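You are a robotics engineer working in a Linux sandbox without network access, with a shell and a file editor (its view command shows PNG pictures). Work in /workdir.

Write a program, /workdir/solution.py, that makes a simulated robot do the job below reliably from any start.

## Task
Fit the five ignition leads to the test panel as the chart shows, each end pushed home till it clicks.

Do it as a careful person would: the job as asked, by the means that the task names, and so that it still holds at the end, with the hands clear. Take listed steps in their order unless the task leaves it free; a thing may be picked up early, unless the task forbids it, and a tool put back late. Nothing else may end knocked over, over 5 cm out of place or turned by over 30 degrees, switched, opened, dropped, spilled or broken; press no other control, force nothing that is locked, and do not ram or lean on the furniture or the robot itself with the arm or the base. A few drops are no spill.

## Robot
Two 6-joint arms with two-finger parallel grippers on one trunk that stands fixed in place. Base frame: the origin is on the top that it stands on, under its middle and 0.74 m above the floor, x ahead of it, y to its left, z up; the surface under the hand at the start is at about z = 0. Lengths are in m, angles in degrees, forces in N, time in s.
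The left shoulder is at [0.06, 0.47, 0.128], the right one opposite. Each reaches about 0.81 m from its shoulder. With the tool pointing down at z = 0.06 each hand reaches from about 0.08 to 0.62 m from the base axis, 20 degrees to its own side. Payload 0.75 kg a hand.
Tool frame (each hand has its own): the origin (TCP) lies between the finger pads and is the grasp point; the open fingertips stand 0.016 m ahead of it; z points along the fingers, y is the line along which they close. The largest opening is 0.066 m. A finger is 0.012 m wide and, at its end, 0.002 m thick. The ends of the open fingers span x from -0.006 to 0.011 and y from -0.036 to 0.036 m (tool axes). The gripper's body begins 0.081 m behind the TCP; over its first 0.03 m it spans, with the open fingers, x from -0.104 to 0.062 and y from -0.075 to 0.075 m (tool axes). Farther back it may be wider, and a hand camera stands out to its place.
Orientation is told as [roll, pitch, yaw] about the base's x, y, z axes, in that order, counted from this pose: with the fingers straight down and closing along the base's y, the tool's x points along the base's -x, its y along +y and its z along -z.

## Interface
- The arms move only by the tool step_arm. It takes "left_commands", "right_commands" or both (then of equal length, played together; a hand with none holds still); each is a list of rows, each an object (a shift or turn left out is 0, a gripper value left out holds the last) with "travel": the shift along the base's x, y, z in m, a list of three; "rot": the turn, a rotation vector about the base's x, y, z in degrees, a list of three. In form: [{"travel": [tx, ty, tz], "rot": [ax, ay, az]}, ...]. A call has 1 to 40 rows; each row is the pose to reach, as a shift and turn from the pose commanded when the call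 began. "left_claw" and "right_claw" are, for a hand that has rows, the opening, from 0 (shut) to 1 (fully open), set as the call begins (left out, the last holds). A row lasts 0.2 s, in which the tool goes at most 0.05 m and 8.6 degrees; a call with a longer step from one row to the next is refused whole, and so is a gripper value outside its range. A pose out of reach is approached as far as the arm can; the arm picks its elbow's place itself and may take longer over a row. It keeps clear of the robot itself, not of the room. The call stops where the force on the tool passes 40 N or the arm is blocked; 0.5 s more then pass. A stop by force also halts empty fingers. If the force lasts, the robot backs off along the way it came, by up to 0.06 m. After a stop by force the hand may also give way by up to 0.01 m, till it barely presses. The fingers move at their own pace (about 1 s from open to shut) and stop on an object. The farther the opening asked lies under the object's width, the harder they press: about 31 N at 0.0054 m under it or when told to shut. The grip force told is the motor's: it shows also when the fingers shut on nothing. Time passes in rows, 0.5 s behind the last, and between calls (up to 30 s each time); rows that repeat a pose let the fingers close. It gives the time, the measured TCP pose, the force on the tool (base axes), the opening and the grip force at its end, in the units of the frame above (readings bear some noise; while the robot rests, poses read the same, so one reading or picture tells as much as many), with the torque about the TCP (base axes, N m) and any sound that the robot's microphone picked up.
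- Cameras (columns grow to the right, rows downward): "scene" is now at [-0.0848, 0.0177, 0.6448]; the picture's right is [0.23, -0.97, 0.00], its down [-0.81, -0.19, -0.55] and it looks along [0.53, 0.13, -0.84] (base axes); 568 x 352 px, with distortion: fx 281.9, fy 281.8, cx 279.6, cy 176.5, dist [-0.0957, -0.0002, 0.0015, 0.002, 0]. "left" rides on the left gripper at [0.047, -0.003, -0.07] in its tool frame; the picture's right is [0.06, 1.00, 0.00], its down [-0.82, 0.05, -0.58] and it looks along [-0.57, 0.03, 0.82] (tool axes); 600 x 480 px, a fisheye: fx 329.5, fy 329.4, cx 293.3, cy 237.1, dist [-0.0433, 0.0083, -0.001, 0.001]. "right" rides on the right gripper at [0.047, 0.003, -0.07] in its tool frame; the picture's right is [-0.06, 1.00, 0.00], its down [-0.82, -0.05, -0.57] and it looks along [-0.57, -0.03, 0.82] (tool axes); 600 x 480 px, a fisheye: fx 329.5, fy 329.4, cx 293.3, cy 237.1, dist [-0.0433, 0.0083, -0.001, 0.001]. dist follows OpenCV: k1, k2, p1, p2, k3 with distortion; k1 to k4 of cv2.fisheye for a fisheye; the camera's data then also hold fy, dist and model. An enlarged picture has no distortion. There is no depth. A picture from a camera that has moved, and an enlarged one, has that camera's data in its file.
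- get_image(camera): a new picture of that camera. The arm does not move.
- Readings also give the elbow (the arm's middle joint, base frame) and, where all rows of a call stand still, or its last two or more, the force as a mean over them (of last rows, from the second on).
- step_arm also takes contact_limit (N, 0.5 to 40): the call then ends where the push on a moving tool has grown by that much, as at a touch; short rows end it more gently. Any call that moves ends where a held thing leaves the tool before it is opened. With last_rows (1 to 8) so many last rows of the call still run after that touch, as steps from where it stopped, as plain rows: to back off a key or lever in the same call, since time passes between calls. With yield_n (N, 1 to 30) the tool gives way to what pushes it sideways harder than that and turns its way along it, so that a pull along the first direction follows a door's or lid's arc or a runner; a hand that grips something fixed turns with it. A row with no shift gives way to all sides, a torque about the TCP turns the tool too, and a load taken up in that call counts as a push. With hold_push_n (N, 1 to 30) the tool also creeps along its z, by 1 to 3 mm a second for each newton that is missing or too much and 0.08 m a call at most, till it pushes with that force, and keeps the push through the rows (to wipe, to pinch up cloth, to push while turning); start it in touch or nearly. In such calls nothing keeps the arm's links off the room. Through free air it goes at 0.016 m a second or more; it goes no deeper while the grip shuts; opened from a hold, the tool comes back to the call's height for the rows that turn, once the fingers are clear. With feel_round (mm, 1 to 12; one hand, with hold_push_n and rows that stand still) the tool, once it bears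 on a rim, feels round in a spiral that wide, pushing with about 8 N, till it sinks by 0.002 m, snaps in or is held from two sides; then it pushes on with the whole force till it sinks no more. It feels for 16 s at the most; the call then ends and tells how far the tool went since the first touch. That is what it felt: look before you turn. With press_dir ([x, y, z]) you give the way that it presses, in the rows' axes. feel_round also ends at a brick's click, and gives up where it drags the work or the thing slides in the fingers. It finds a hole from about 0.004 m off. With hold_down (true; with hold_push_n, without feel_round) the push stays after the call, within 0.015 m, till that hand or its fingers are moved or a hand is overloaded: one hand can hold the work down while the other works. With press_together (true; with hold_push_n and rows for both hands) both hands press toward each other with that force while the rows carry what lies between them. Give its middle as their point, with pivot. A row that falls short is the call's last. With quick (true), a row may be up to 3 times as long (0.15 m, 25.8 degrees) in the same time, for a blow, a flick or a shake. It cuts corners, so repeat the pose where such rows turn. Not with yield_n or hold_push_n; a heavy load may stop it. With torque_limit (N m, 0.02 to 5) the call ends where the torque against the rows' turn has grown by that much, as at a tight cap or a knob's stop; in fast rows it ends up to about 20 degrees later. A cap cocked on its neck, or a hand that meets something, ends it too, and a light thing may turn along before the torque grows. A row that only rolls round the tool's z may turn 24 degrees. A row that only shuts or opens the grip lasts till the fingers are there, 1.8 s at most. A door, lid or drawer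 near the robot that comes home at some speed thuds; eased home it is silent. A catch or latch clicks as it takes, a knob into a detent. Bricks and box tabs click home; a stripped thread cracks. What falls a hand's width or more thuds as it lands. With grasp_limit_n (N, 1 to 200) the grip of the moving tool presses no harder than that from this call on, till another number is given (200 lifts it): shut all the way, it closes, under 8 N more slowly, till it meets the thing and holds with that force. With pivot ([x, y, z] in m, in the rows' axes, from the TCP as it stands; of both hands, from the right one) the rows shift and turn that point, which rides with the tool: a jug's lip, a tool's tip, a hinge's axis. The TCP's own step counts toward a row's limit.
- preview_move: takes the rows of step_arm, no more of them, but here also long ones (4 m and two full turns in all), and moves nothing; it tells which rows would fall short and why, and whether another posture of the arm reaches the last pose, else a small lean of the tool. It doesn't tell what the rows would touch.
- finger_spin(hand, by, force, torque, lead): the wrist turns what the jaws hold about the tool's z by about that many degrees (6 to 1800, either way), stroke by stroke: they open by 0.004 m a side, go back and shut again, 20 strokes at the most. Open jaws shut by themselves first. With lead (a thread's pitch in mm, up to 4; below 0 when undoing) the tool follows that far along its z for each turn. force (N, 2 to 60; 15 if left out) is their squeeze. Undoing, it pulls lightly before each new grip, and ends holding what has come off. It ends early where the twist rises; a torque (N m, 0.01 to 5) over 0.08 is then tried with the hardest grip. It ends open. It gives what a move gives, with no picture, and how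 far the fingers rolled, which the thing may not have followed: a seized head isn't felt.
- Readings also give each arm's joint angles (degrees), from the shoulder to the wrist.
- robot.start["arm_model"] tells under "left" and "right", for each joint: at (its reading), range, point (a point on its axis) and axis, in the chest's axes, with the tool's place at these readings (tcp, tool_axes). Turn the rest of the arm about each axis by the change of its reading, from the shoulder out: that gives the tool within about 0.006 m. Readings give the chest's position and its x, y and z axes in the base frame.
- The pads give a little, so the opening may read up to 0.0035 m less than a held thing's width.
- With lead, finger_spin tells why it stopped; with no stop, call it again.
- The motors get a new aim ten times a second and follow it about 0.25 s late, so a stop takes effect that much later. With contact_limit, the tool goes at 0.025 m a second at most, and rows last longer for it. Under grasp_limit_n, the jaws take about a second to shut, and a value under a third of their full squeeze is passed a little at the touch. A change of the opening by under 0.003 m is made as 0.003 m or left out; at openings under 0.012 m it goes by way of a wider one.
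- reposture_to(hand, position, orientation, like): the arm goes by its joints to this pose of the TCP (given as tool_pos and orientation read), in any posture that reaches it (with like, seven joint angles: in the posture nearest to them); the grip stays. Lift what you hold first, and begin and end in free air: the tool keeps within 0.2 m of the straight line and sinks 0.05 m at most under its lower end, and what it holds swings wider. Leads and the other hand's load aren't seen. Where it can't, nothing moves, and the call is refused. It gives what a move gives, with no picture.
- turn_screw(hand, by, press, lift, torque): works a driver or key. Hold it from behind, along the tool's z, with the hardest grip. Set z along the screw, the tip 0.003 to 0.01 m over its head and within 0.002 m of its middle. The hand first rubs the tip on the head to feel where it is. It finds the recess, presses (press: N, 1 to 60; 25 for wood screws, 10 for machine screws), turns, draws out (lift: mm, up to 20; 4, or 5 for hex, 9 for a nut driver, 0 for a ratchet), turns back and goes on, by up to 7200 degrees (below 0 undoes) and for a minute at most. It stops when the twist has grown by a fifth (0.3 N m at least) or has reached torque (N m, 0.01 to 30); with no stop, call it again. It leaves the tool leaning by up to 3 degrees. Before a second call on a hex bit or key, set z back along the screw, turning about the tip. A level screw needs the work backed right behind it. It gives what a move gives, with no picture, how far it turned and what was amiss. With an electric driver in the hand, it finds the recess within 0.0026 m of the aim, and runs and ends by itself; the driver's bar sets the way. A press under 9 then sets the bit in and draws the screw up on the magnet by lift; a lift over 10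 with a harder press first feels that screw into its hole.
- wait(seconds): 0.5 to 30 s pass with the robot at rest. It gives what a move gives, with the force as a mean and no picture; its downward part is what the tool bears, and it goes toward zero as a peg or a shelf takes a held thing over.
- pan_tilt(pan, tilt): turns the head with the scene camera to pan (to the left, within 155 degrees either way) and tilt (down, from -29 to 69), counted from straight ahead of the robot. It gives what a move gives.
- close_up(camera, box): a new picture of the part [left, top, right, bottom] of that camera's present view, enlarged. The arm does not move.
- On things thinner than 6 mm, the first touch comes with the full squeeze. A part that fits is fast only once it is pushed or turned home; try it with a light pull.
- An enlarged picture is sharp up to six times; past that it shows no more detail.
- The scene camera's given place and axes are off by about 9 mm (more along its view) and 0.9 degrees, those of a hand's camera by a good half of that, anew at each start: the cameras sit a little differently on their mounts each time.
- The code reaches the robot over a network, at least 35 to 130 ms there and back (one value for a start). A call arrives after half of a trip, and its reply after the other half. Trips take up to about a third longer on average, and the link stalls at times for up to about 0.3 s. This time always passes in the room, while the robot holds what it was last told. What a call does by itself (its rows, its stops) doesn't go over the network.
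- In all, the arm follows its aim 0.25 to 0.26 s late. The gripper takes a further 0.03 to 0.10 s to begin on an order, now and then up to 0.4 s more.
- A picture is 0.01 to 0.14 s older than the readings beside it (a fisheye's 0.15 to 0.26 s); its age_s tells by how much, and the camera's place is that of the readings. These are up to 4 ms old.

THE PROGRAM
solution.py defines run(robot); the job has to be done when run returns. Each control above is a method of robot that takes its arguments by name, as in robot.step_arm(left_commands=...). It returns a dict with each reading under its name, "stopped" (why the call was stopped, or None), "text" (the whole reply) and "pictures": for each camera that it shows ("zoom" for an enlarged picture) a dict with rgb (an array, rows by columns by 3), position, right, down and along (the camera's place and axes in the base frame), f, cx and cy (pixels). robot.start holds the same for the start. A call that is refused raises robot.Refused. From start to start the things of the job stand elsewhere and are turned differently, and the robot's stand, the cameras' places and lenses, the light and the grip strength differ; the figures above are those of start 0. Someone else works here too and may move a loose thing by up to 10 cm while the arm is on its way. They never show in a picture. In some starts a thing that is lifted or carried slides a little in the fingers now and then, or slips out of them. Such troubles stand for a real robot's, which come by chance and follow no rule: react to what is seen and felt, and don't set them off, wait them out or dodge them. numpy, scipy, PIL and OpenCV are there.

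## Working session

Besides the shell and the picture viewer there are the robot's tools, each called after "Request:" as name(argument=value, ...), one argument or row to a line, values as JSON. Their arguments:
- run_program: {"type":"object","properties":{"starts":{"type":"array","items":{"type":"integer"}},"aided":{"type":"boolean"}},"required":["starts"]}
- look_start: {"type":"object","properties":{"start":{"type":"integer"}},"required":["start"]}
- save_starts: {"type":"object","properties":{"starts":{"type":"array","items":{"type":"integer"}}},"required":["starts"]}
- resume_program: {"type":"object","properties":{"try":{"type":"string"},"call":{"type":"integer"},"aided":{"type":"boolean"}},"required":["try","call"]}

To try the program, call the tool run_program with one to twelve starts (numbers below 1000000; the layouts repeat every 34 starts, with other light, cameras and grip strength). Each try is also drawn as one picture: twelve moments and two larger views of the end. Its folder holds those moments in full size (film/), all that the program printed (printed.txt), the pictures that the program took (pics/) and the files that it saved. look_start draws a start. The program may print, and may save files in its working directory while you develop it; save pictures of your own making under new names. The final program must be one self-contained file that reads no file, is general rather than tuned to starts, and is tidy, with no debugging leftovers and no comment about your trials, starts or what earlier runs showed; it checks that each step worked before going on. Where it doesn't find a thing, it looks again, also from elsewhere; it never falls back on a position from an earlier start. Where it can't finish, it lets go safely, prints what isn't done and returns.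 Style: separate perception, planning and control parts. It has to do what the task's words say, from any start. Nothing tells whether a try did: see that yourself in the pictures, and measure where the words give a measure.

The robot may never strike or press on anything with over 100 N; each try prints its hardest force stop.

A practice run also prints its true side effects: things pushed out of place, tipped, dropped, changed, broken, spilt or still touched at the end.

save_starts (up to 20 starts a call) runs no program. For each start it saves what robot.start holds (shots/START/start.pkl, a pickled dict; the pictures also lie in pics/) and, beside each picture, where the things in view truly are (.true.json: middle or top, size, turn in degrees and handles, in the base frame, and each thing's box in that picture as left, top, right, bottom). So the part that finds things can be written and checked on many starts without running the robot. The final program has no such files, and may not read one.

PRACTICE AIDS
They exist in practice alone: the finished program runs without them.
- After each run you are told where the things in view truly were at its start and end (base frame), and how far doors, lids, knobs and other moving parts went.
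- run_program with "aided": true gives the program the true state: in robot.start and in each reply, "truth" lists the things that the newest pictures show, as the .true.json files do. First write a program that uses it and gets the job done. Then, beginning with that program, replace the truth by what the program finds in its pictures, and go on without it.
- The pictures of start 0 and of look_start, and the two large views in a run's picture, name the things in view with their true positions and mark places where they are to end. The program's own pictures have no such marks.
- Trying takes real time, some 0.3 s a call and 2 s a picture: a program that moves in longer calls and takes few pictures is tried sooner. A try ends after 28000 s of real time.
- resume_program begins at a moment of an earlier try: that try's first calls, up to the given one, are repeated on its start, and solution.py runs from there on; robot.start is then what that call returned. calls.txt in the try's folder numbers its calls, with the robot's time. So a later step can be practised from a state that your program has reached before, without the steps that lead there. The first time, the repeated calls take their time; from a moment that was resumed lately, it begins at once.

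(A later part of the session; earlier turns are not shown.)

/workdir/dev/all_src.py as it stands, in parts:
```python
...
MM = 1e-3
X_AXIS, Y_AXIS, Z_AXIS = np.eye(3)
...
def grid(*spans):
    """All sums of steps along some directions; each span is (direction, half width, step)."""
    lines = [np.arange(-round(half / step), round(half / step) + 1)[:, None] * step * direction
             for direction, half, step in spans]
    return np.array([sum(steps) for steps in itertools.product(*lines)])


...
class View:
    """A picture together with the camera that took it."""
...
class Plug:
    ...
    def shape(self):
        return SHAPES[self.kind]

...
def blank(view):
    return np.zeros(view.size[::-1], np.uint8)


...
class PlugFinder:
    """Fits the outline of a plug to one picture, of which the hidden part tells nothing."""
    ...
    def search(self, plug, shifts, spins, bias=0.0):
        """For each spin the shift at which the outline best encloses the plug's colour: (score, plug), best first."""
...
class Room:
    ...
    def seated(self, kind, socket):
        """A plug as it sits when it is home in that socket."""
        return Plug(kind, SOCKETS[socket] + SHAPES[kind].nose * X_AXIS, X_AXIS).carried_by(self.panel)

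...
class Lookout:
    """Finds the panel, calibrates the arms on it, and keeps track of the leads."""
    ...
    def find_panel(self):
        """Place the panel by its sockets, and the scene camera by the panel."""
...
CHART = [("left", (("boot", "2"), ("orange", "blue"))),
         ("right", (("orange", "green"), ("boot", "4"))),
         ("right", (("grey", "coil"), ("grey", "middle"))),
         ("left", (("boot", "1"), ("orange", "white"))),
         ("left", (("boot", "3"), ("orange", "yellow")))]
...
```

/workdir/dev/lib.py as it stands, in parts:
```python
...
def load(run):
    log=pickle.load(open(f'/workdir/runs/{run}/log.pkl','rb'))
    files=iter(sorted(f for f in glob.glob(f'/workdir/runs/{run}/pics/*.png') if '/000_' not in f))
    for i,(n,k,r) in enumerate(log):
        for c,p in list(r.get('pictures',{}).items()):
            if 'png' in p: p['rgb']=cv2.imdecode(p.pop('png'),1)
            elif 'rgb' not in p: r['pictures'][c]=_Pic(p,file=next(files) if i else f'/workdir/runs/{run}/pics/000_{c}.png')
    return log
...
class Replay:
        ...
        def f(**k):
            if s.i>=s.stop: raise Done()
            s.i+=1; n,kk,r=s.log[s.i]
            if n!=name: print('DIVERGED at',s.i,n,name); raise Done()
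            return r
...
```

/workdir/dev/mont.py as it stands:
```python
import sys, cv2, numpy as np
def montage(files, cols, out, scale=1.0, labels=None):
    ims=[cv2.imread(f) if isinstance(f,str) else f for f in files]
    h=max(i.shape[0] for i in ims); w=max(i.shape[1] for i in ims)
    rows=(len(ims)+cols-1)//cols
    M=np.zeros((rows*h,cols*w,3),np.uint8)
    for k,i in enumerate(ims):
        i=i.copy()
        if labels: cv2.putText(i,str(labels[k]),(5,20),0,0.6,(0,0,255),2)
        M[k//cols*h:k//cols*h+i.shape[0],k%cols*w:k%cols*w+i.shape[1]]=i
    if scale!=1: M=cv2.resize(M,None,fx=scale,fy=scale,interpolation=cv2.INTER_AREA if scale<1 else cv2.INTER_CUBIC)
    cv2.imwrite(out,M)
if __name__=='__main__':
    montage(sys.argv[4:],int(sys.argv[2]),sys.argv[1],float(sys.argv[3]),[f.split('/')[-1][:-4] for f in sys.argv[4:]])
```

```bash
cd /workdir && cat src/g_control.py && cat src/b_parts.py
```

```text
# ======================================================================================
# Control: one arm
# ======================================================================================


class Setback(Exception):
    """A step did not work; the job looks again and tries anew."""


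class Arm:
    """Moves one arm to true poses, and presses with it, in spite of its soft joints."""

    PLAY = np.radians([0.15, 0.6, 0.45, 0.15, 0.2, 0.18])     # by which friction makes each joint lag
    STIFFNESS = np.array([68.0, 200, 240, 45, 120, 8])         # of each joint, in N m a radian
    TURNING = np.radians(0.1)                                  # a joint's step that is worth a reversal
    MOST_LAG = 63 * MM                                         # beyond this a push needs hold_push_n
    EMPTY = 9 * MM                                             # an opening that is too narrow for a plug

    def __init__(self, robot, hand):
        self.robot, self.hand, self.side = robot, hand, SIDES[hand]
        self.nominal = Kinematics.of(robot.start, hand)
        self.calibration = Calibration(self.nominal, ORIGIN)
        self.lens = View(robot.start["pictures"][hand])
        self.parking = Pose(np.array([0.24, 0.48 * self.side, 0.33]), tool_axes(0, 0))
        self.heard, self.held = "", None
        self.take(robot.start)
        self.mount = self.reading.inverse() @ self.lens.pose
        self.aim, self.slack = self.angles, np.zeros(6)

    @property
    def model(self):
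        return self.calibration.model

    @property
    def pose(self):
        return self.model.forward(self.angles)

    def take(self, reply):
        """Note the readings of a reply."""
        axes = Rotation.from_euler("xyz", reply[f"{self.hand}_orientation"], degrees=True).as_matrix() @ TOOL_DOWN
        self.reading = Pose(np.array(reply[f"{self.hand}_tool_pos"]), axes)
        rough = np.radians(reply[f"{self.hand}_joint angles"])[JOINTS]
        fine = self.nominal.inverse(self.reading, rough)
        self.angles = fine if fine is not None and np.abs(fine - rough).max() < 0.03 else rough
        self.opening = reply[f"{self.hand}_opening"]
        self.force = np.array(reply.get(f"{self.hand}_mean force", reply[f"{self.hand}_wrist_force"]))  # DEV
        self.heard += str(reply.get("heard", ""))
        return reply

    def drive(self, aims, opening=None, **options):
        """Command these joint angles, one set a row. Returns why the call was stopped, or None."""
        origin = self.nominal.forward(self.aim)
        steps = [origin.to(self.nominal.forward(aim)) for aim in aims]
        options[f"{self.hand}_commands"] = [{"travel": step[:3].tolist(), "rot": np.degrees(step[3:]).tolist()}
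                                            for step in steps]
        if opening is not None:
            options[f"{self.hand}_claw"] = float(np.clip(opening / FULL_OPENING, 0, 1))
        try:
            stopped = self.take(self.robot.step_arm(**options))["stopped"]
        except self.robot.Refused as refusal:
            raise Setback(f"a move of the {self.hand} arm was refused: {refusal}") from refusal
        self.aim, self.slack = (self.angles, np.zeros(6)) if stopped else (aims[-1], self.slack)
        return stopped

    def rows(self, aims, pace):
        """The way from the present command through these aims, cut into steps that fit into a row."""
        rows = [self.aim]
        for aim in aims:
            step = self.nominal.forward(rows[-1]).to(self.nominal.forward(aim))
            count = int(max(norm(step[:3]) / pace, norm(step[3:]) / 0.11) + 0.999) or 1
            rows += list(np.linspace(rows[-1], aim, count + 1)[1:])
        return rows[1:]

    def grip(self, opening):
        self.drive([self.aim], opening)

    def follow(self, path, pace=40 * MM, opening=None):
        """Pass through these postures; each joint's command leads by the play that it has to take up."""
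        start = before = self.aim - self.PLAY * self.slack
        aims = []
        for angles in path:
            self.slack = np.clip(self.slack + (angles - before) / self.TURNING, -1, 1)
            aims.append(angles + self.PLAY * self.slack)
            before = angles
        rows = self.rows(aims, pace)
        for first in range(0, len(rows), 30):
            part = rows[first:first + 30]
            stopped = self.drive(part + part[-1:], opening)
            if stopped:
                raise Setback(f"the {self.hand} arm was {stopped}")
        trust = 0.6 + 0.4 * ramp(np.abs(before - start).max(), 0.03, 0.1)
        self.aim = self.aim + trust * (self.angles - before)

    def wound(self, pose, point, force):
        """The aim at which the joints are wound up so that a point of the tool at this pose presses with that force."""
        angles = self.model.inverse(pose, self.angles)
        if angles is None:
            raise Setback(f"the {self.hand} arm cannot reach that far")
        tool, points, axes = self.model.chain(angles)
        jacobian = np.c_[np.cross(axes, tool.apply(point) - points), axes].T
        onward = angles - self.angles + np.linalg.solve(jacobian, np.r_[0.3 * MM * force, 0, 0, 0])
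        return angles + self.PLAY * np.clip(onward / self.TURNING, -1, 1) + force @ jacobian[:3] / self.STIFFNESS

    def lag(self, aim):
        return self.nominal.forward(aim).p - self.reading.p

    def lean(self, steps, point):
        """Go through these poses and forces, with which a point of the held plug presses, a row each."""
        aims = [self.wound(pose, point, force) for pose, force in steps]
        self.drive(self.rows(aims, 25 * MM) + aims[-1:] * 2)
        if self.opening < self.EMPTY:
            raise Setback("the plug has slipped out of the fingers")

    def weakness(self, point):
        """Grows with how far the first joint gives when the hand pushes ahead at this point."""
        reach = (point - self.model.points[0])[:2]
        return norm(reach) * abs(reach[1])

    def push(self, pose, point, force):
        """Make for this pose while a point of the tool presses straight on with that force."""
        aim = self.wound(pose, point, force)
        share = min(self.MOST_LAG / norm(self.lag(aim)), 1)
        self.lean([(pose, share * force)] * 3, point)
        if share < 1:
            way = unit(self.lag(aim) - self.lag(self.wound(pose, point, 0.9 * force)))
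            self.drive(self.rows([aim], 40 * MM) + [aim] * 7, hold_push_n=float(force @ way), press_dir=way.tolist())

    def relax(self):
        """Stop pressing."""
        self.slack = np.zeros(6)
        self.drive(self.rows([self.angles] * 2, 25 * MM))

    def go(self, pose, pace=20 * MM, opening=None):
        """Move on a straight line to a pose nearby."""
        goal = self.model.inverse(pose, self.angles)
        if goal is None:
            raise Setback(f"the {self.hand} arm cannot reach that far")
        self.follow(line(self.model, self.angles, goal, pace), pace * 1.5, opening)

    def travel(self, room, pose, height, opening=None, pace=40 * MM):
        """Move to a pose far off, clear of the room."""
        goal = self.model.posture(pose)
        width = max(self.opening, opening or 0)
        path = None if goal is None else plan_route(room, self.model, self.angles, goal, width, self.held, height)
        if path is None:
            raise Setback(f"the {self.hand} arm has no clear way")
        self.follow(path, pace, opening)

    def park(self, room):
        """Move out of the scene camera's view of the bench."""
        if norm(self.pose.p - self.parking.p) > 0.04:
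            self.travel(room, self.parking, 0.2)

    def solids(self):
        """Hulls round the links and the hand."""
        tool, points, _ = self.model.chain(self.angles)
        foot = points[1] * [1, 1, 0]
        rods = [(foot, foot, 0.125), (foot, points[1], 0.09), (points[1], points[2], 0.06), (points[2], points[4], 0.06)]
        hand = [tool.apply(balls[:, None, :3] + (balls[:, 3, None, None] + 8 * MM) * BALL)
                for balls in (HAND_BODY, finger_balls(self.opening))]
        return [np.r_[a + radius * BALL, b + radius * BALL] for a, b, radius in rods] + hand


# ======================================================================================
# Control: pushing a plug home
# ======================================================================================


class Insertion:
    """Works the plug that an arm holds into one socket."""

    INSIDE, OFF_LINE, LAST_STRETCH = 4 * MM, 3.5 * MM, 6.5 * MM
    # Forces ahead, away from the arm's own side and up, one after the other whenever the plug stands still.
    PUSHES = [(10, 0, 0), (14, 0, 0), (18, 0, 0), (22, 0, 3), (24, 5, -3), (24, -4, 0), (26, 5, 3), (26, 0, -4), (28, 6, 0)]

    def __init__(self, arm, fit, seated, held):
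        self.arm, self.fit, self.seated = arm, fit, seated
        self.nose, self.inward, self.tip = seated.shape.nose, seated.axis, held.tip
        self.held = held  # DEV
        arm.heard = ""

    @property
    def depth(self):
        """How far the tip is beyond the socket's mouth."""
        return self.nose + (self.arm.pose.apply(self.tip) - self.seated.tip) @ self.inward

    @property
    def in_line(self):
        return norm(np.cross(self.arm.pose.apply(self.tip) - self.seated.tip, self.inward)) < self.OFF_LINE

    @property
    def clicked(self):
        return "snap" in self.arm.heard and self.depth > self.nose - self.INSIDE

    @property
    def deep(self):
        """Whether the socket would hold the plug by itself."""
        return self.clicked or self.in_line and self.depth > self.nose - self.LAST_STRETCH

    def pose_at(self, depth):
        return self.fit.drawn(self.nose - depth)

    def where(self):  # DEV
        plug = self.held.carried_by(self.arm.pose)  # DEV
        return (plug.tip - self.seated.tip + self.nose * self.inward) * 1000, np.degrees(np.cross(self.inward, plug.axis))[1:], self.arm.force, self.arm.heard  # DEV

    def enter(self):
        """Set the tip on the mouth and circle it under a light push until it slips in."""
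        for gap in (10, 3):
            self.arm.go(self.pose_at(-gap * MM), pace=4 * MM)
        note("   set", *self.where())  # DEV
        steps = [(self.pose_at(depth * MM), np.zeros(3)) for depth in (-1, 1, 3)]
        for force, radius in ((4, 1.5), (7, 2.5), (10, 2.5)):
            centre = self.pose_at(max(self.depth, MM) + 2 * MM)
            ring = [centre.moved(radius * MM * turn(angle * self.inward) @ self.fit.up)
                    for angle in np.linspace(0, 2 * np.pi, 9)]
            self.arm.lean(steps + [(pose, force * self.inward) for pose in [centre] * 2 + ring + [centre]], self.tip)
            note("   wiggle", force, *self.where())  # DEV
            if self.depth > self.INSIDE or not self.in_line:
                break
            steps = []
        return self.depth > self.INSIDE and self.in_line

    def push_home(self):
        """Push on, harder and with a waggle each time that it stands still, until it clicks."""
        pushes = list(self.PUSHES)
        while pushes and self.in_line and self.depth < self.nose + 8 * MM and not self.clicked:
            before, (ahead, aside, up) = self.depth, pushes[0]
            lead = np.clip(self.nose + MM - before, MM, 3 * MM)
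            force = ahead * self.inward - aside * self.arm.side * Y_AXIS + up * Z_AXIS
            self.arm.push(self.pose_at(before + lead), self.tip, force)
            note("   push", ahead, *self.where())  # DEV
            if self.depth - before < 2 * MM:
                del pushes[0]
        self.arm.relax()

    def withdraw(self):
        """Draw the plug out again; False if it is fast in the socket."""
        self.arm.relax()
        for force in (0, 3, 6, 9, 12, 15, 15):
            self.arm.push(self.pose_at(self.depth - 4 * MM), self.tip, -force * self.inward)
            note("   pull", force, *self.where())  # DEV
            if self.depth < 0:
                break
        self.arm.relax()
        return self.depth < self.INSIDE or not self.in_line


# ======================================================================================
# The parts: their shapes, and what the chart asks for
# ======================================================================================


def tower(angle):
    return 0.0, 31 * np.cos(np.radians(angle)), 31 * np.sin(np.radians(angle))


# Panel frame: origin on the bench under the mouth of the middle tower, x into the sockets.
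CAP_HEIGHT = 80 * MM
SOCKETS = {name: np.array(place) * MM + CAP_HEIGHT * Z_AXIS for name, place in {
    "1": (4, 210, -16), "2": (4, 168, -16), "3": (4, 126, -16), "4": (4, 84, -16),
    "white": tower(20), "yellow": tower(110), "green": tower(200), "blue": tower(290),
    "middle": (0, 0, 0), "coil": (0, -88, -8)}.items()}


# Solid parts of the panel and of what stands round it: x, y and z from and to.
PANEL_BOXES = np.array([
    (13, 103, -135, 254, 0, 7),         # foot plate
    (4, 44, 60, 236, 42, 97),           # block with the spark plugs
    (0, 44, -45, 45, 35, 125),          # distributor cap
    (0, 44, -112, -64, 48, 96),         # coil
    (42, 50, -119, 238, 0, 147),        # board
    (100, 275, 196, 224, 0, 120),       # legs of the chart
    (100, 275, -106, -78, 0, 120),
    (186, 275, -156, 274, 113, 600),    # chart
    (312, 500, -900, 900, 0, 900),      # wall
]).reshape(-1, 3, 2) * MM
BENCH_SIDES = -500 * MM, 660 * MM


def hole_radius(name):
    return (5.6 if name.isdigit() else 4.15) * MM


@dataclass(frozen=True, eq=False)
class PlugShape:
    """A turned part: (distance from the tip, radius), ending in a stub of its cable."""
    profile: np.ndarray
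    nose: float
    shoulder: float
    length: float
    radius: float
    nose_radius: float


def plug_shape(nose, nose_radius, shoulder, radius, neck):
    length = shoulder + 10
    profile = [(0, nose_radius - 0.8), (0.8, nose_radius), (nose, nose_radius), (nose, radius - 0.6),
               (nose + 0.6, radius), (shoulder, radius), (shoulder + neck, 5.4), (length, 4), (length, 3),
               (length + 12, 3)]
    return PlugShape(np.array(profile) * MM, *np.array([nose, shoulder, length, radius, nose_radius]) * MM)


SHAPES = {"boot": plug_shape(22, 5.4, 56, 8.5, 3),
          "orange": plug_shape(14, 4.0, 40, 7.5, 2),
          "grey": plug_shape(14, 4.0, 40, 7.5, 2)}

# Outline of the +y fingertip as the hand camera sees it (tool frame, y from the pad).
FINGER_OUTLINE = np.array([(14.3, 14.4, -12.0), (9.1, 1.45, 15.9), (9.1, -0.1, 15.9),
                           (-0.9, -0.1, 16.0), (-11.3, 2.8, -12.5)]) * MM
FULL_OPENING = 66 * MM
CABLE_LENGTH = 385 * MM


def finger_corners(opening, z):
    """Corners of the two fingers' cross-sections at a tool-frame z."""
    back = 16 * MM - z
    x = -0.9 * MM - min(0.365 * back, 18 * MM), 9.1 * MM + min(0.186 * back, 10 * MM)
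    y = opening / 2, opening / 2 + 1.5 * MM + min(0.46 * back, 22 * MM)
    return np.array([[(a, side * b, z) for a in x for b in y] for side in (-1, 1)])


@dataclass(frozen=True, eq=False)
class Plug:
    """One end of a lead: its tip, and the direction in which that points."""
    kind: str
    tip: np.ndarray
    axis: np.ndarray

    @property
    def shape(self):
        return SHAPES[self.kind]

    @property
    def middle(self):
        return self.at((self.shape.nose + self.shape.shoulder) / 2)

    @property
    def rear(self):
        return self.at(self.shape.length)

    def at(self, depth):
        return self.tip - depth * self.axis

    def seen_from(self, frame):
        return self.carried_by(frame.inverse())

    def carried_by(self, frame):
        return Plug(self.kind, frame.apply(self.tip), frame.R @ self.axis)

    def moved(self, shift, spin):
        """Shifted, and turned about the middle of its body."""
        R = turn(spin)
        return Plug(self.kind, self.middle + shift + R @ (self.tip - self.middle), R @ self.axis)
```

```bash
cd /workdir && cat src/f_planning.py && cat dev/lib.py dev/ed.py dev/logproxy.py && ls
```

```text
# ======================================================================================
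# Planning: clearance
# ======================================================================================


def box_surface(*spans):
    lines = [np.linspace(low, high, int((high - low) / 14) + 2) for low, high in spans]
    points = np.array(list(itertools.product(*lines)))
    return points[np.any((points == np.min(spans, 1)) | (points == np.max(spans, 1)), axis=1)]


# The hand behind its fingers as balls in the tool frame: x, y, z and radius.
HAND_BODY = MM * np.r_[
    np.pad(box_surface((-40, 40), (-75, 75), (-111, -81)), ((0, 0), (0, 1))),
    np.pad(box_surface((-104, -40), (-30, 30), (-125, -81)), ((0, 0), (0, 1))),
    [(47, 0, -70, 22), (52, 0, -90, 25), (0, 0, -135, 45), (0, 0, -170, 45), (0, 0, -200, 48)]]


def finger_balls(opening):
    corners = np.array([finger_corners(opening, z) for z in np.r_[16:-33:-6, -42:-82:-10] * MM])
    points = np.concatenate([corners, (corners[:, :, :2] + corners[:, :, 2:]) / 2], 2).reshape(-1, 3)
    return np.pad(points, ((0, 0), (0, 1)))


def rod_distances(points, a, b):
    along = np.clip((points - a) @ (b - a) / ((b - a) @ (b - a)), 0, 1)
    return np.linalg.norm(points - a - along[:, None] * (b - a), axis=1)


class Room:
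    """What the hands have to keep off: the panel with its plugs, the chart, the wall and the robot."""

    ROBOT = [(np.zeros(3), 0.7 * Z_AXIS, 0.05)] + [
        (np.array([0.06, y, -0.1]), np.array([0.06, y, 0.08]), 0.11) for y in (-0.47, 0.47)]
    FRONT = -150 * MM, 255 * MM

    def __init__(self, panel):
        self.panel = panel
        self.plugged = {}

    def seated(self, kind, socket):
        """A plug as it sits when it is home in that socket."""
        return Plug(kind, SOCKETS[socket] + SHAPES[kind].nose * X_AXIS, X_AXIS).carried_by(self.panel)

    def fitted_plugs(self, but=None):
        return [self.seated(kind, socket) for socket, kind in self.plugged.items() if socket != but]

    def in_front(self, plug):
        """Whether a lying plug is where the fitted leads hang."""
        return self.FRONT[0] < self.panel.local(plug.middle)[1] < self.FRONT[1]

    def solids(self):
        """Hulls round what may hide the bench."""
        boxes = [self.panel.apply(list(itertools.product(*box))) for box in PANEL_BOXES[:5]]
        mast = np.array(list(itertools.product((-0.06, 0.045), (-0.05, 0.05), (0, 0.3))))
        return boxes + [mast] + [plug_hull(plug, 2 * MM) for plug in self.fitted_plugs()]

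    def gap(self, frame, balls, but=None):
        """The least distance from balls, given in a frame, to anything but the bench and the plug in one socket."""
        points, radii = frame.apply(balls[:, :3]), balls[:, 3]
        local = self.panel.local(points)[:, None]
        outside = np.maximum(PANEL_BOXES[..., 0] - local, local - PANEL_BOXES[..., 1])
        gaps = np.where(outside.max(2) > 0, np.linalg.norm(np.maximum(outside, 0), axis=2), outside.max(2)).min(1)
        for a, b, radius in self.ROBOT + [(plug.tip, plug.rear, plug.shape.radius) for plug in self.fitted_plugs(but)]:
            gaps = np.minimum(gaps, rod_distances(points, a, b) - radius)
        return float(np.min(gaps - radii))

    def gaps(self, model, angles, opening, but=None, held=None):
        """How far the fingers with their load are from things, and the rest of the arm from these and the bench."""
        tool, points, _ = model.chain(angles)
        forearm = np.c_[tool.local(np.linspace(points[4], points[2], 5)), np.full(5, 45 * MM)]
        body = np.r_[HAND_BODY, forearm]
        height = np.min(tool.apply(body[:, :3])[:, 2] - body[:, 3])
        fingers = finger_balls(opening)
        if held is not None:
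            fingers = np.r_[fingers, np.c_[np.linspace(held.tip, held.rear, 6), np.full(6, held.shape.radius)]]
        return self.gap(tool, fingers, but), min(self.gap(tool, body, but), height)


def shortfall(value, wanted):
    return max(0.0, 1 - value / wanted) ** 2


def strain(angles):
    """Cost of a posture that is stretched out or has its wrist nearly straight."""
    return 4 * shortfall(angles[2] - 0.4, 0.45) + 3 * shortfall(angles[4] - 0.2, 0.5)


# ======================================================================================
# Planning: fitting a plug
# ======================================================================================

@dataclass(frozen=True, eq=False)
class Fit:
    """How the hand stands when the plug that it holds is home."""
    pose: Pose
    inward: np.ndarray
    roll: float
    cost: float

    @property
    def up(self):
        """Square to the plug, the way in which the fingers come off it."""
        return unit(np.cross(self.inward, self.pose.R[:, 1]))

    def drawn(self, back, up=0.0):
        return self.pose.moved(up * self.up - back * self.inward)


def grip_frame(plug, pitch, roll, depth):
    """The tool's pose for a grip on a lying plug, with the fingertips level with its underside."""
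    R = align(heading(yaw_of(plug.axis)), plug.axis) @ tool_axes(yaw_of(plug.axis), pitch, roll)
    upright = tool_axes(0, pitch)
    tips = FINGER_OUTLINE[2:4] @ upright.T
    offset = [-tips[:, 0].mean() + 3 * MM, 0, -tips[:, 2].min() - plug.shape.radius]
    return Pose(plug.at(depth) + R @ upright.T @ offset, R)


def usual_depth(kind):
    return SHAPES[kind].shoulder - (12 if kind == "boot" else 9) * MM


def usual_hold(kind, pitch):
    """A plug in the tool frame, as a grip with this pitch should leave it."""
    plug = Plug(kind, np.zeros(3), X_AXIS)
    return plug.seen_from(grip_frame(plug, pitch, 0.0, usual_depth(kind)))


def levelled(held):
    """The tool's axes at which the held plug points along x and the fingers close along y."""
    across = unit(Y_AXIS - held.axis[1] * held.axis)
    return np.array([held.axis, across, np.cross(held.axis, across)])


def release_opening(kind):
    return 2 * SHAPES[kind].radius + 5 * MM


def plan_fit(room, model, side, held, socket, rolls=range(-15, 66, 5)):
    """The best roll about the held plug's axis for pushing it into the socket, or None."""
    seated = room.seated(held.kind, socket)
    upright = room.panel.R @ levelled(held)
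    best = None
    for roll in sorted(rolls, key=abs):
        if best is not None and (roll / 50) ** 2 > best.cost:
            break
        R = turn(seated.axis * np.radians(-side * roll)) @ upright
        pose = Pose(seated.tip - R @ held.tip, R)
        angles = model.posture(pose.moved(np.array([12, 0, 8]) * MM))
        if angles is None:
            continue
        fingers, body = room.gaps(model, model.inverse(pose, angles), release_opening(held.kind), but=socket)
        cost = strain(angles) + 6 * shortfall(fingers, 5 * MM) + 6 * shortfall(body, 20 * MM) + (roll / 50) ** 2
        if fingers > 0 and body > 4 * MM and (best is None or cost < best.cost):
            best = Fit(pose, seated.axis, roll, cost)
    return best


# ======================================================================================
# Planning: gripping a plug
# ======================================================================================

HOVER, ABOVE = 45 * MM, 20 * MM


@dataclass(frozen=True, eq=False)
class Grip:
    """How the hand takes a lying plug: its lean, how far behind the tip, and from where it comes."""
    plug: Plug
    pitch: float
    roll: float
    depth: float
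    cost: float
    room: float = 10 * MM
    standoff: np.ndarray = None

    @property
    def on_cable(self):
        return self.depth > self.plug.shape.length

    @property
    def opening(self):
        return self.room + 2 * (5 * MM if self.on_cable else self.plug.shape.radius)

    @property
    def pose(self):
        frame = grip_frame(self.plug, self.pitch, self.roll, self.depth)
        return frame.moved(self.plug.shape.radius * abs(np.sin(np.radians(self.roll))) * Z_AXIS)

    @property
    def above(self):
        return self.pose.moved(ABOVE * Z_AXIS)

    @property
    def hover(self):
        return self.pose.moved(HOVER * Z_AXIS + self.standoff)

    @property
    def footprints(self):
        """Points where the fingertips come down, at the height of a cable."""
        across = unit(np.cross(Z_AXIS, self.plug.axis))
        middle = self.plug.at(self.depth) - (self.plug.shape.radius - 3 * MM) * Z_AXIS
        return np.array([middle + side * (self.opening / 2 + out * MM) * across + along * MM * self.plug.axis
                         for side in (-1, 1) for out in (0, 1.5, 3) for along in range(-7, 8, 2)])


def fitting_holds(room, model, side, kind, socket):
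    """Pitch, roll, depth and cost of the grips from which a plug can go into the socket."""
    holds = []
    for pitch in (20, 26, 33, 40):
        fit = plan_fit(room, model, side, usual_hold(kind, pitch), socket)
        if fit is not None:
            holds += [(pitch, roll, usual_depth(kind), fit.cost + ((pitch - 26) / 20) ** 2 + (roll / 14) ** 2)
                      for roll in (0, -10, 10, -18, 18)]
    return holds


def shifting_holds(kind):
    """Pitch, roll, depth and cost of the grips that only serve to lay a plug elsewhere."""
    depths = (usual_depth(kind), 0.0), (SHAPES[kind].length + 14 * MM, 0.7)
    return [(pitch, roll, depth, cost + abs(pitch - 20) / 40 + abs(roll) / 20)
            for pitch in (-25, 0, 20, 36) for roll in (0, -15, 15, -30, 30) for depth, cost in depths]


def place_fingers(grip, clutter):
    """The grip with the depth and opening at which the fingertips meet the least clutter."""
    options = []
    for shift, room in itertools.product((0, -3, 3), (10, 7, 14)):
        option = replace(grip, depth=grip.depth + shift * MM, room=room * MM)
        cost = 4 * np.mean(clutter(option.footprints)) + 0.04 * abs(shift) + 0.05 * abs(room - 10)
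        options.append(replace(option, cost=grip.cost + cost))
    return min(options, key=lambda option: option.cost)


def plan_grip(room, model, plug, holds):
    """The best of these holds for a lying plug, or None. Near the panel the hand comes from in front of it."""
    standoffs = [(12 * MM * plug.axis, 0.0)] + [(-back * MM * room.panel.R[:, 0], back / 100) for back in (15, 40)]
    options = [Grip(plug, pitch, roll, depth, cost + extra, standoff=standoff)
               for pitch, roll, depth, cost in holds for standoff, extra in standoffs]
    best = None
    for grip in sorted(options, key=lambda grip: grip.cost):
        if best is not None and grip.cost > best.cost:
            break
        postures = [model.posture(pose) for pose in (grip.pose, grip.above, grip.hover.moved(10 * MM * Z_AXIS))]
        if any(angles is None for angles in postures) or abs(postures[0][5] - postures[2][5]) > 1:
            continue
        fingers, body = np.min([room.gaps(model, angles, grip.opening) for angles in postures], 0)
        cost = grip.cost + strain(postures[2]) / 2 + 4 * shortfall(fingers, 10 * MM) + 4 * shortfall(body, 20 * MM)
        if fingers > MM and body > 5 * MM and (best is None or cost < best.cost):
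            best = replace(grip, cost=cost)
    return best


def plan_rest(room, model, bench, held, side, tether):
    """The tool's pose for laying a held plug on a free spot on the arm's side, within the cable's reach; or None."""
    home = room.panel.apply([-0.08, 0.055 + 0.26 * side, held.shape.radius])
    options = []
    for shift in grid((X_AXIS, 0.15, 0.025), (Y_AXIS, 0.2, 0.025)):
        for yaw in (0, 25, 50):
            plug = Plug(held.kind, home + shift, heading(side * yaw))
            along = np.linspace(plug.tip, plug.rear, 5)
            if tether is None or norm(plug.rear - tether) < 0.2:
                free = min(bench.at("room", along).min(), 20 * MM) * (1 - bench.at("unseen", along).max())
                options.append((norm(shift) / 0.05 + abs(yaw - 30) / 60 - free / 0.008 + 4 * room.in_front(plug), plug))
    for _, plug in sorted(options, key=lambda option: option[0]):
        R = align(X_AXIS, plug.axis) @ levelled(held)
        pose = Pose(plug.tip - R @ held.tip, R)
        angles = model.posture(pose.moved(0.06 * Z_AXIS))
        if angles is not None:
            fingers, body = room.gaps(model, model.inverse(pose, angles), 30 * MM)
            if fingers > 20 * MM and body > 5 * MM:
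                return pose
    return None


def plan_station(room, model, place):
    """A pose near this place from which the hand's camera looks down on the bench, or None."""
    for shift in sorted(grid((X_AXIS, 0.04, 0.04), (Y_AXIS, 0.12, 0.04), (Z_AXIS, 0.04, 0.04)), key=norm):
        for pitch in (12, 0, 25):
            pose = Pose(place + shift, tool_axes(0, pitch))
            angles = model.posture(pose)
            if angles is not None and min(room.gaps(model, angles, FULL_OPENING)) > 30 * MM:
                return pose
    return None


# ======================================================================================
# Planning: routes
# ======================================================================================


def line(model, start, goal, step=20 * MM):
    """Postures from start to goal that keep the tool on a straight line where the arm can."""
    a, b = model.forward(start).p, model.forward(goal).p
    count = int(max(norm(b - a) / step, np.abs(goal - start).max() / 0.12)) + 1
    path = []
    for share in np.linspace(0, 1, count + 1)[1:-1]:
        seed = start + share * (goal - start)
        angles = model.inverse(Pose(a + share * (b - a), model.forward(seed).R), seed)
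        path.append(seed if angles is None or angles[2] < 0.35 else angles)
    return path + [goal]


def shifted_posture(model, angles, shift):
    """The posture with the tool shifted, drawn in toward the shoulder if need be; or None."""
    pose = model.forward(angles).moved(shift)
    inward = unit((model.points[1] - pose.p) * [1, 1, 0])
    for step in np.arange(0, 0.13, 0.015):
        other = model.posture(pose.moved(step * inward))
        if other is not None and abs(other[5] - angles[5]) < 2:
            return other
    return None


def plan_route(room, model, start, goal, opening, held, height):
    """Postures from start to goal by way of a cruising height, in front of the panel if need be; or None."""

    def vias(angles, level, front):
        place = room.panel.local(model.forward(angles).p)
        lift, back = max(level - place[2], 0) * Z_AXIS, min(front - place[0], 0) * room.panel.R[:, 0]
        first = back if place[2] < CAP_HEIGHT else lift
        return [shifted_posture(model, angles, shift) for shift in (first, lift + back) if norm(shift) > 5 * MM]

    def clearance(path):
        return min(min(room.gaps(model, angles, opening, held=held)) for angles in path)

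    wanted = min(20 * MM, clearance([start, goal]) - MM)
    best, best_gap = None, min(3 * MM, wanted - 3 * MM)
    for level, front in itertools.product((height, height + 0.05, height + 0.1), (1.0, -0.08, -0.13)):
        stops = [start, *vias(start, level, front), *vias(goal, level, front)[::-1], goal]
        stops = [angles for angles in stops if angles is not None]
        path = [angles for a, b in zip(stops, stops[1:]) if norm(a - b) > 1e-6 for angles in line(model, a, b)] or [goal]
        gap = clearance(path)
        if gap > best_gap:
            best, best_gap = path, gap
        if gap >= wanted:
            break
    return best


import sys,pickle,glob,os,json
sys.path.insert(0,'/workdir/dev')
exec(compile(''.join(open(f).read() for f in sorted(glob.glob('/workdir/src/[a-y]*.py'))),'/workdir/dev/all_src.py','exec'))
open('/workdir/dev/all_src.py','w').write(''.join(open(f).read() for f in sorted(glob.glob('/workdir/src/[a-y]*.py'))))
from mont import montage
np.set_printoptions(precision=2,suppress=True,linewidth=200)
def tool(r,h): return Pose(np.array(r[h+'_tool_pos']),Rotation.from_euler('xyz',r[h+'_orientation'],degrees=True).as_matrix()@TOOL_DOWN)
def dots(im,px,col=(0,255,0),r=0.9):
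    for q in np.asarray(px).reshape(-1,2):
        if np.all(np.abs(q)<5000): cv2.circle(im,tuple(int(a) for a in q*16),int(r*16),col,-1,cv2.LINE_AA,4)
class _Pic(dict):
    def __missing__(s,k):
        if k=='rgb': return np.ascontiguousarray(cv2.imread(s['file'])[:,:,::-1])
        raise KeyError(k)
def load(run):
    log=pickle.load(open(f'/workdir/runs/{run}/log.pkl','rb'))
    files=iter(sorted(f for f in glob.glob(f'/workdir/runs/{run}/pics/*.png') if '/000_' not in f))
    for i,(n,k,r) in enumerate(log):
        for c,p in list(r.get('pictures',{}).items()):
            if 'png' in p: p['rgb']=cv2.imdecode(p.pop('png'),1)
            elif 'rgb' not in p: r['pictures'][c]=_Pic(p,file=next(files) if i else f'/workdir/runs/{run}/pics/000_{c}.png')
    return log
class Done(BaseException): pass
class Replay:
    class Refused(Exception): pass
    def __init__(s,run,stop=None): s.log=load(run); s.start=s.log[0][2]; s.i=0; s.stop=stop or len(s.log)-1
    def __getattr__(s,name):
        def f(**k):
            if s.i>=s.stop: raise Done()
            s.i+=1; n,kk,r=s.log[s.i]
            if n!=name: print('DIVERGED at',s.i,n,name); raise Done()
            return r
        return f
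def show_plug(view,hidden,*plugs):
    im=view.rgb[:,:,::-1].copy()
    for p,c in zip(plugs,((0,0,255),(0,255,0),(255,255,0))):
        if p is not None: dots(im,view.project(Silhouette(view,p,hidden).points),c,0.7)
    return im
def view_of(r): return View(list(r['pictures'].values())[0])
def sub(path,old,new):
    s=open(path).read(); assert s.count(old)==1,(path,old[:60],s.count(old)); open(path,'w').write(s.replace(old,new))
def cut(path,a,b,new):
    s=open(path).read(); i=s.index(a); j=s.index(b,i+1) if b else len(s); open(path,'w').write(s[:i]+new+s[j:])


import pickle as _pickle, traceback as _tb, time as _time
np.set_printoptions(precision=1,suppress=True,linewidth=200)
class _Proxy:
    def __init__(s,robot):
        s._r=robot; s.Refused=robot.Refused; s.start=robot.start; s.log=[('start',{},s._pack(robot.start))]; s.inside=0
    def _pack(s,r):
        r=dict(r); r['pictures']={c:{k:v for k,v in p.items() if k!='rgb'} for c,p in r.get('pictures',{}).items()}
        return r
    def __getattr__(s,name):
        def f(**k):
            t=_time.time(); r=getattr(s._r,name)(**k); s.inside+=_time.time()-t; s.log.append((name,k,s._pack(r)))
            if len(s.log)%40==0: _pickle.dump(s.log,open('log.pkl','wb'))
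            return r
        return f
_run=run
_P=None
_LINES=open('notes.txt','w',buffering=1)
def note(*words):
    print('[%d]'%(len(_P.log)-1),*[round(w,4) if isinstance(w,float) else w for w in words],file=_LINES)
def run(robot):
    global _P
    _P=_Proxy(robot); t=_time.time()
    try: _run(_P)
    except Exception:
        print(_tb.format_exc()[-700:]); note(_tb.format_exc())
    finally:
        _pickle.dump(_P.log,open('log.pkl','wb')); print('real %.0f s, in calls %.0f s, cpu %.0f s'%(_time.time()-t,_P.inside,_time.process_time()))
__pycache__
dev
pics
runs
shots
solution.py
src
start0
view
```

```bash
cd /workdir && ls runs | tail -22 && cat > dev/p2.py <<'EOF'
import sys; sys.path.insert(0,'/workdir/dev')
from lib import *
ims=[]
for run in sys.argv[1:]:
    log=load(run)
    P=[r for n,k,r in log[1:8] if n in ('get_image','close_up')]
    class R: 
        def pan_tilt(s,**k): pass
        def get_image(s,**k): return P[0]
        def close_up(s,**k): return P[1]
    L=Lookout(R(),{}); room=L.find_panel()
    idx=[i for i,(n,k,r) in enumerate(log) if i>10 and n=='close_up' and k['camera']=='scene' and k['box'][2]-k['box'][0]<220 and k['box'][3]-k['box'][1]<110]
    i=idx[-1]; r=log[i][2]
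    view=View(r['pictures']['zoom'],L.scene.pose); f=PlugFinder(view,blank(view))
    print(run,i,view.size)
    for _,e in CHART:
        for kind,s in e:
            p=room.seated(kind,s)
            print('  %-6s'%s,' '.join('%5.2f'%f.search(p,-g*MM*p.axis[None],grid((Z_AXIS,0.05,0.05)))[0][0] for g in range(-2,13)))
    ims.append(view.rgb[:,:,::-1].copy())
cv2.imwrite('view/m1.png',np.vstack([cv2.resize(im,(1000,int(1000*im.shape[0]/im.shape[1]))) for im in ims]))
EOF
python dev/p2.py 023_start3 023_start9 023_start28
```

```text
014_start4
015_start4
016_start0
017_start4
018_start4
019_start4
020_start4
021_start0
021_start16
021_start4
022_start0
022_start16
022_start3
022_start7
023_start10
023_start13
023_start25
023_start28
023_start3
023_start9
024_start25
025_start25
panel [ 351.39 -114.31    0.  ] 0.6156666745192677 10
023_start3 312 [568 351]
  2       0.40  0.42  0.49  0.49  0.45  0.41  0.36  0.29  0.23  0.15  0.14  0.17  0.22  0.25  0.20
  blue    0.28  0.33  0.37  0.39  0.39  0.36  0.32  0.28  0.29  0.29  0.26  0.27  0.28  0.28  0.32
  green   0.34  0.38  0.42  0.42  0.41  0.40  0.37  0.32  0.26  0.23  0.26  0.33  0.32  0.27  0.28
  4       0.50  0.56  0.56  0.51  0.43  0.33  0.25  0.21  0.19  0.18  0.19  0.23  0.26  0.26  0.21
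  coil    0.28  0.36  0.40  0.39  0.34  0.29  0.26  0.25  0.28  0.27  0.23  0.22  0.24  0.26  0.24
  middle  0.30  0.38  0.46  0.48  0.45  0.38  0.33  0.30  0.31  0.31  0.29  0.28  0.28  0.32  0.32
  1       0.34  0.39  0.42  0.42  0.40  0.40  0.39  0.34  0.25  0.18  0.17  0.18  0.21  0.24  0.20
  white   0.36  0.40  0.41  0.40  0.36  0.32  0.31  0.32  0.33  0.30  0.31  0.33  0.34  0.39  0.42
  3       0.42  0.47  0.54  0.52  0.44  0.36  0.29  0.28  0.22  0.16  0.16  0.19  0.24  0.26  0.21
  yellow  0.29  0.31  0.29  0.28  0.27  0.25  0.24  0.24  0.26  0.26  0.29  0.29  0.26  0.22  0.22
panel [ 332.   -117.34    0.  ] 0.3297769093240997 10
023_start9 319 [568 351]
  2       0.43  0.46  0.45  0.48  0.43  0.39  0.35  0.29  0.25  0.18  0.15  0.16  0.20  0.23  0.19
  blue    0.32  0.37  0.38  0.36  0.33  0.30  0.27  0.26  0.28  0.29  0.25  0.26  0.27  0.27  0.29
  green   0.35  0.39  0.42  0.42  0.40  0.38  0.35  0.32  0.28  0.24  0.26  0.29  0.25  0.20  0.19
  4       0.47  0.51  0.53  0.48  0.40  0.34  0.28  0.22  0.19  0.17  0.18  0.19  0.21  0.22  0.20
  coil    0.26  0.35  0.41  0.41  0.37  0.32  0.28  0.27  0.27  0.26  0.22  0.22  0.21  0.25  0.24
  middle  0.33  0.42  0.47  0.46  0.41  0.35  0.31  0.29  0.29  0.28  0.25  0.26  0.27  0.30  0.29
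  1       0.39  0.43  0.45  0.42  0.38  0.36  0.37  0.36  0.27  0.20  0.17  0.17  0.20  0.23  0.21
  white   0.32  0.35  0.37  0.36  0.33  0.30  0.28  0.27  0.28  0.27  0.31  0.32  0.32  0.33  0.35
  3       0.36  0.38  0.46  0.53  0.49  0.42  0.34  0.31  0.25  0.19  0.17  0.18  0.22  0.23  0.20
  yellow  0.29  0.29  0.28  0.27  0.25  0.24  0.22  0.22  0.24  0.25  0.27  0.28  0.23  0.18  0.18
panel [ 318.75 -118.6     0.  ] -0.04595737181285645 10
023_start28 334 [568 351]
  2       0.37  0.42  0.48  0.53  0.49  0.43  0.38  0.32  0.25  0.16  0.15  0.17  0.22  0.23  0.19
  blue    0.29  0.34  0.38  0.39  0.38  0.34  0.30  0.29  0.31  0.30  0.26  0.28  0.29  0.29  0.30
  green   0.31  0.34  0.37  0.37  0.36  0.34  0.32  0.29  0.26  0.25  0.29  0.34  0.32  0.26  0.25
  4       0.54  0.58  0.58  0.53  0.45  0.37  0.29  0.24  0.22  0.20  0.21  0.23  0.26  0.26  0.22
  coil    0.23  0.28  0.34  0.36  0.32  0.27  0.23  0.22  0.25  0.24  0.21  0.23  0.21  0.22  0.23
  middle  0.29  0.35  0.45  0.49  0.47  0.42  0.36  0.33  0.33  0.32  0.28  0.28  0.28  0.29  0.30
  1       0.41  0.44  0.44  0.41  0.38  0.38  0.38  0.33  0.25  0.19  0.18  0.18  0.22  0.24  0.21
  white   0.35  0.38  0.40  0.39  0.36  0.33  0.31  0.31  0.31  0.27  0.32  0.33  0.34  0.37  0.43
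  3       0.42  0.48  0.56  0.54  0.48  0.40  0.33  0.31  0.24  0.19  0.18  0.21  0.24  0.25  0.20
  yellow  0.34  0.34  0.33  0.32  0.29  0.26  0.25  0.25  0.27  0.28  0.28  0.30  0.27  0.24  0.24
```

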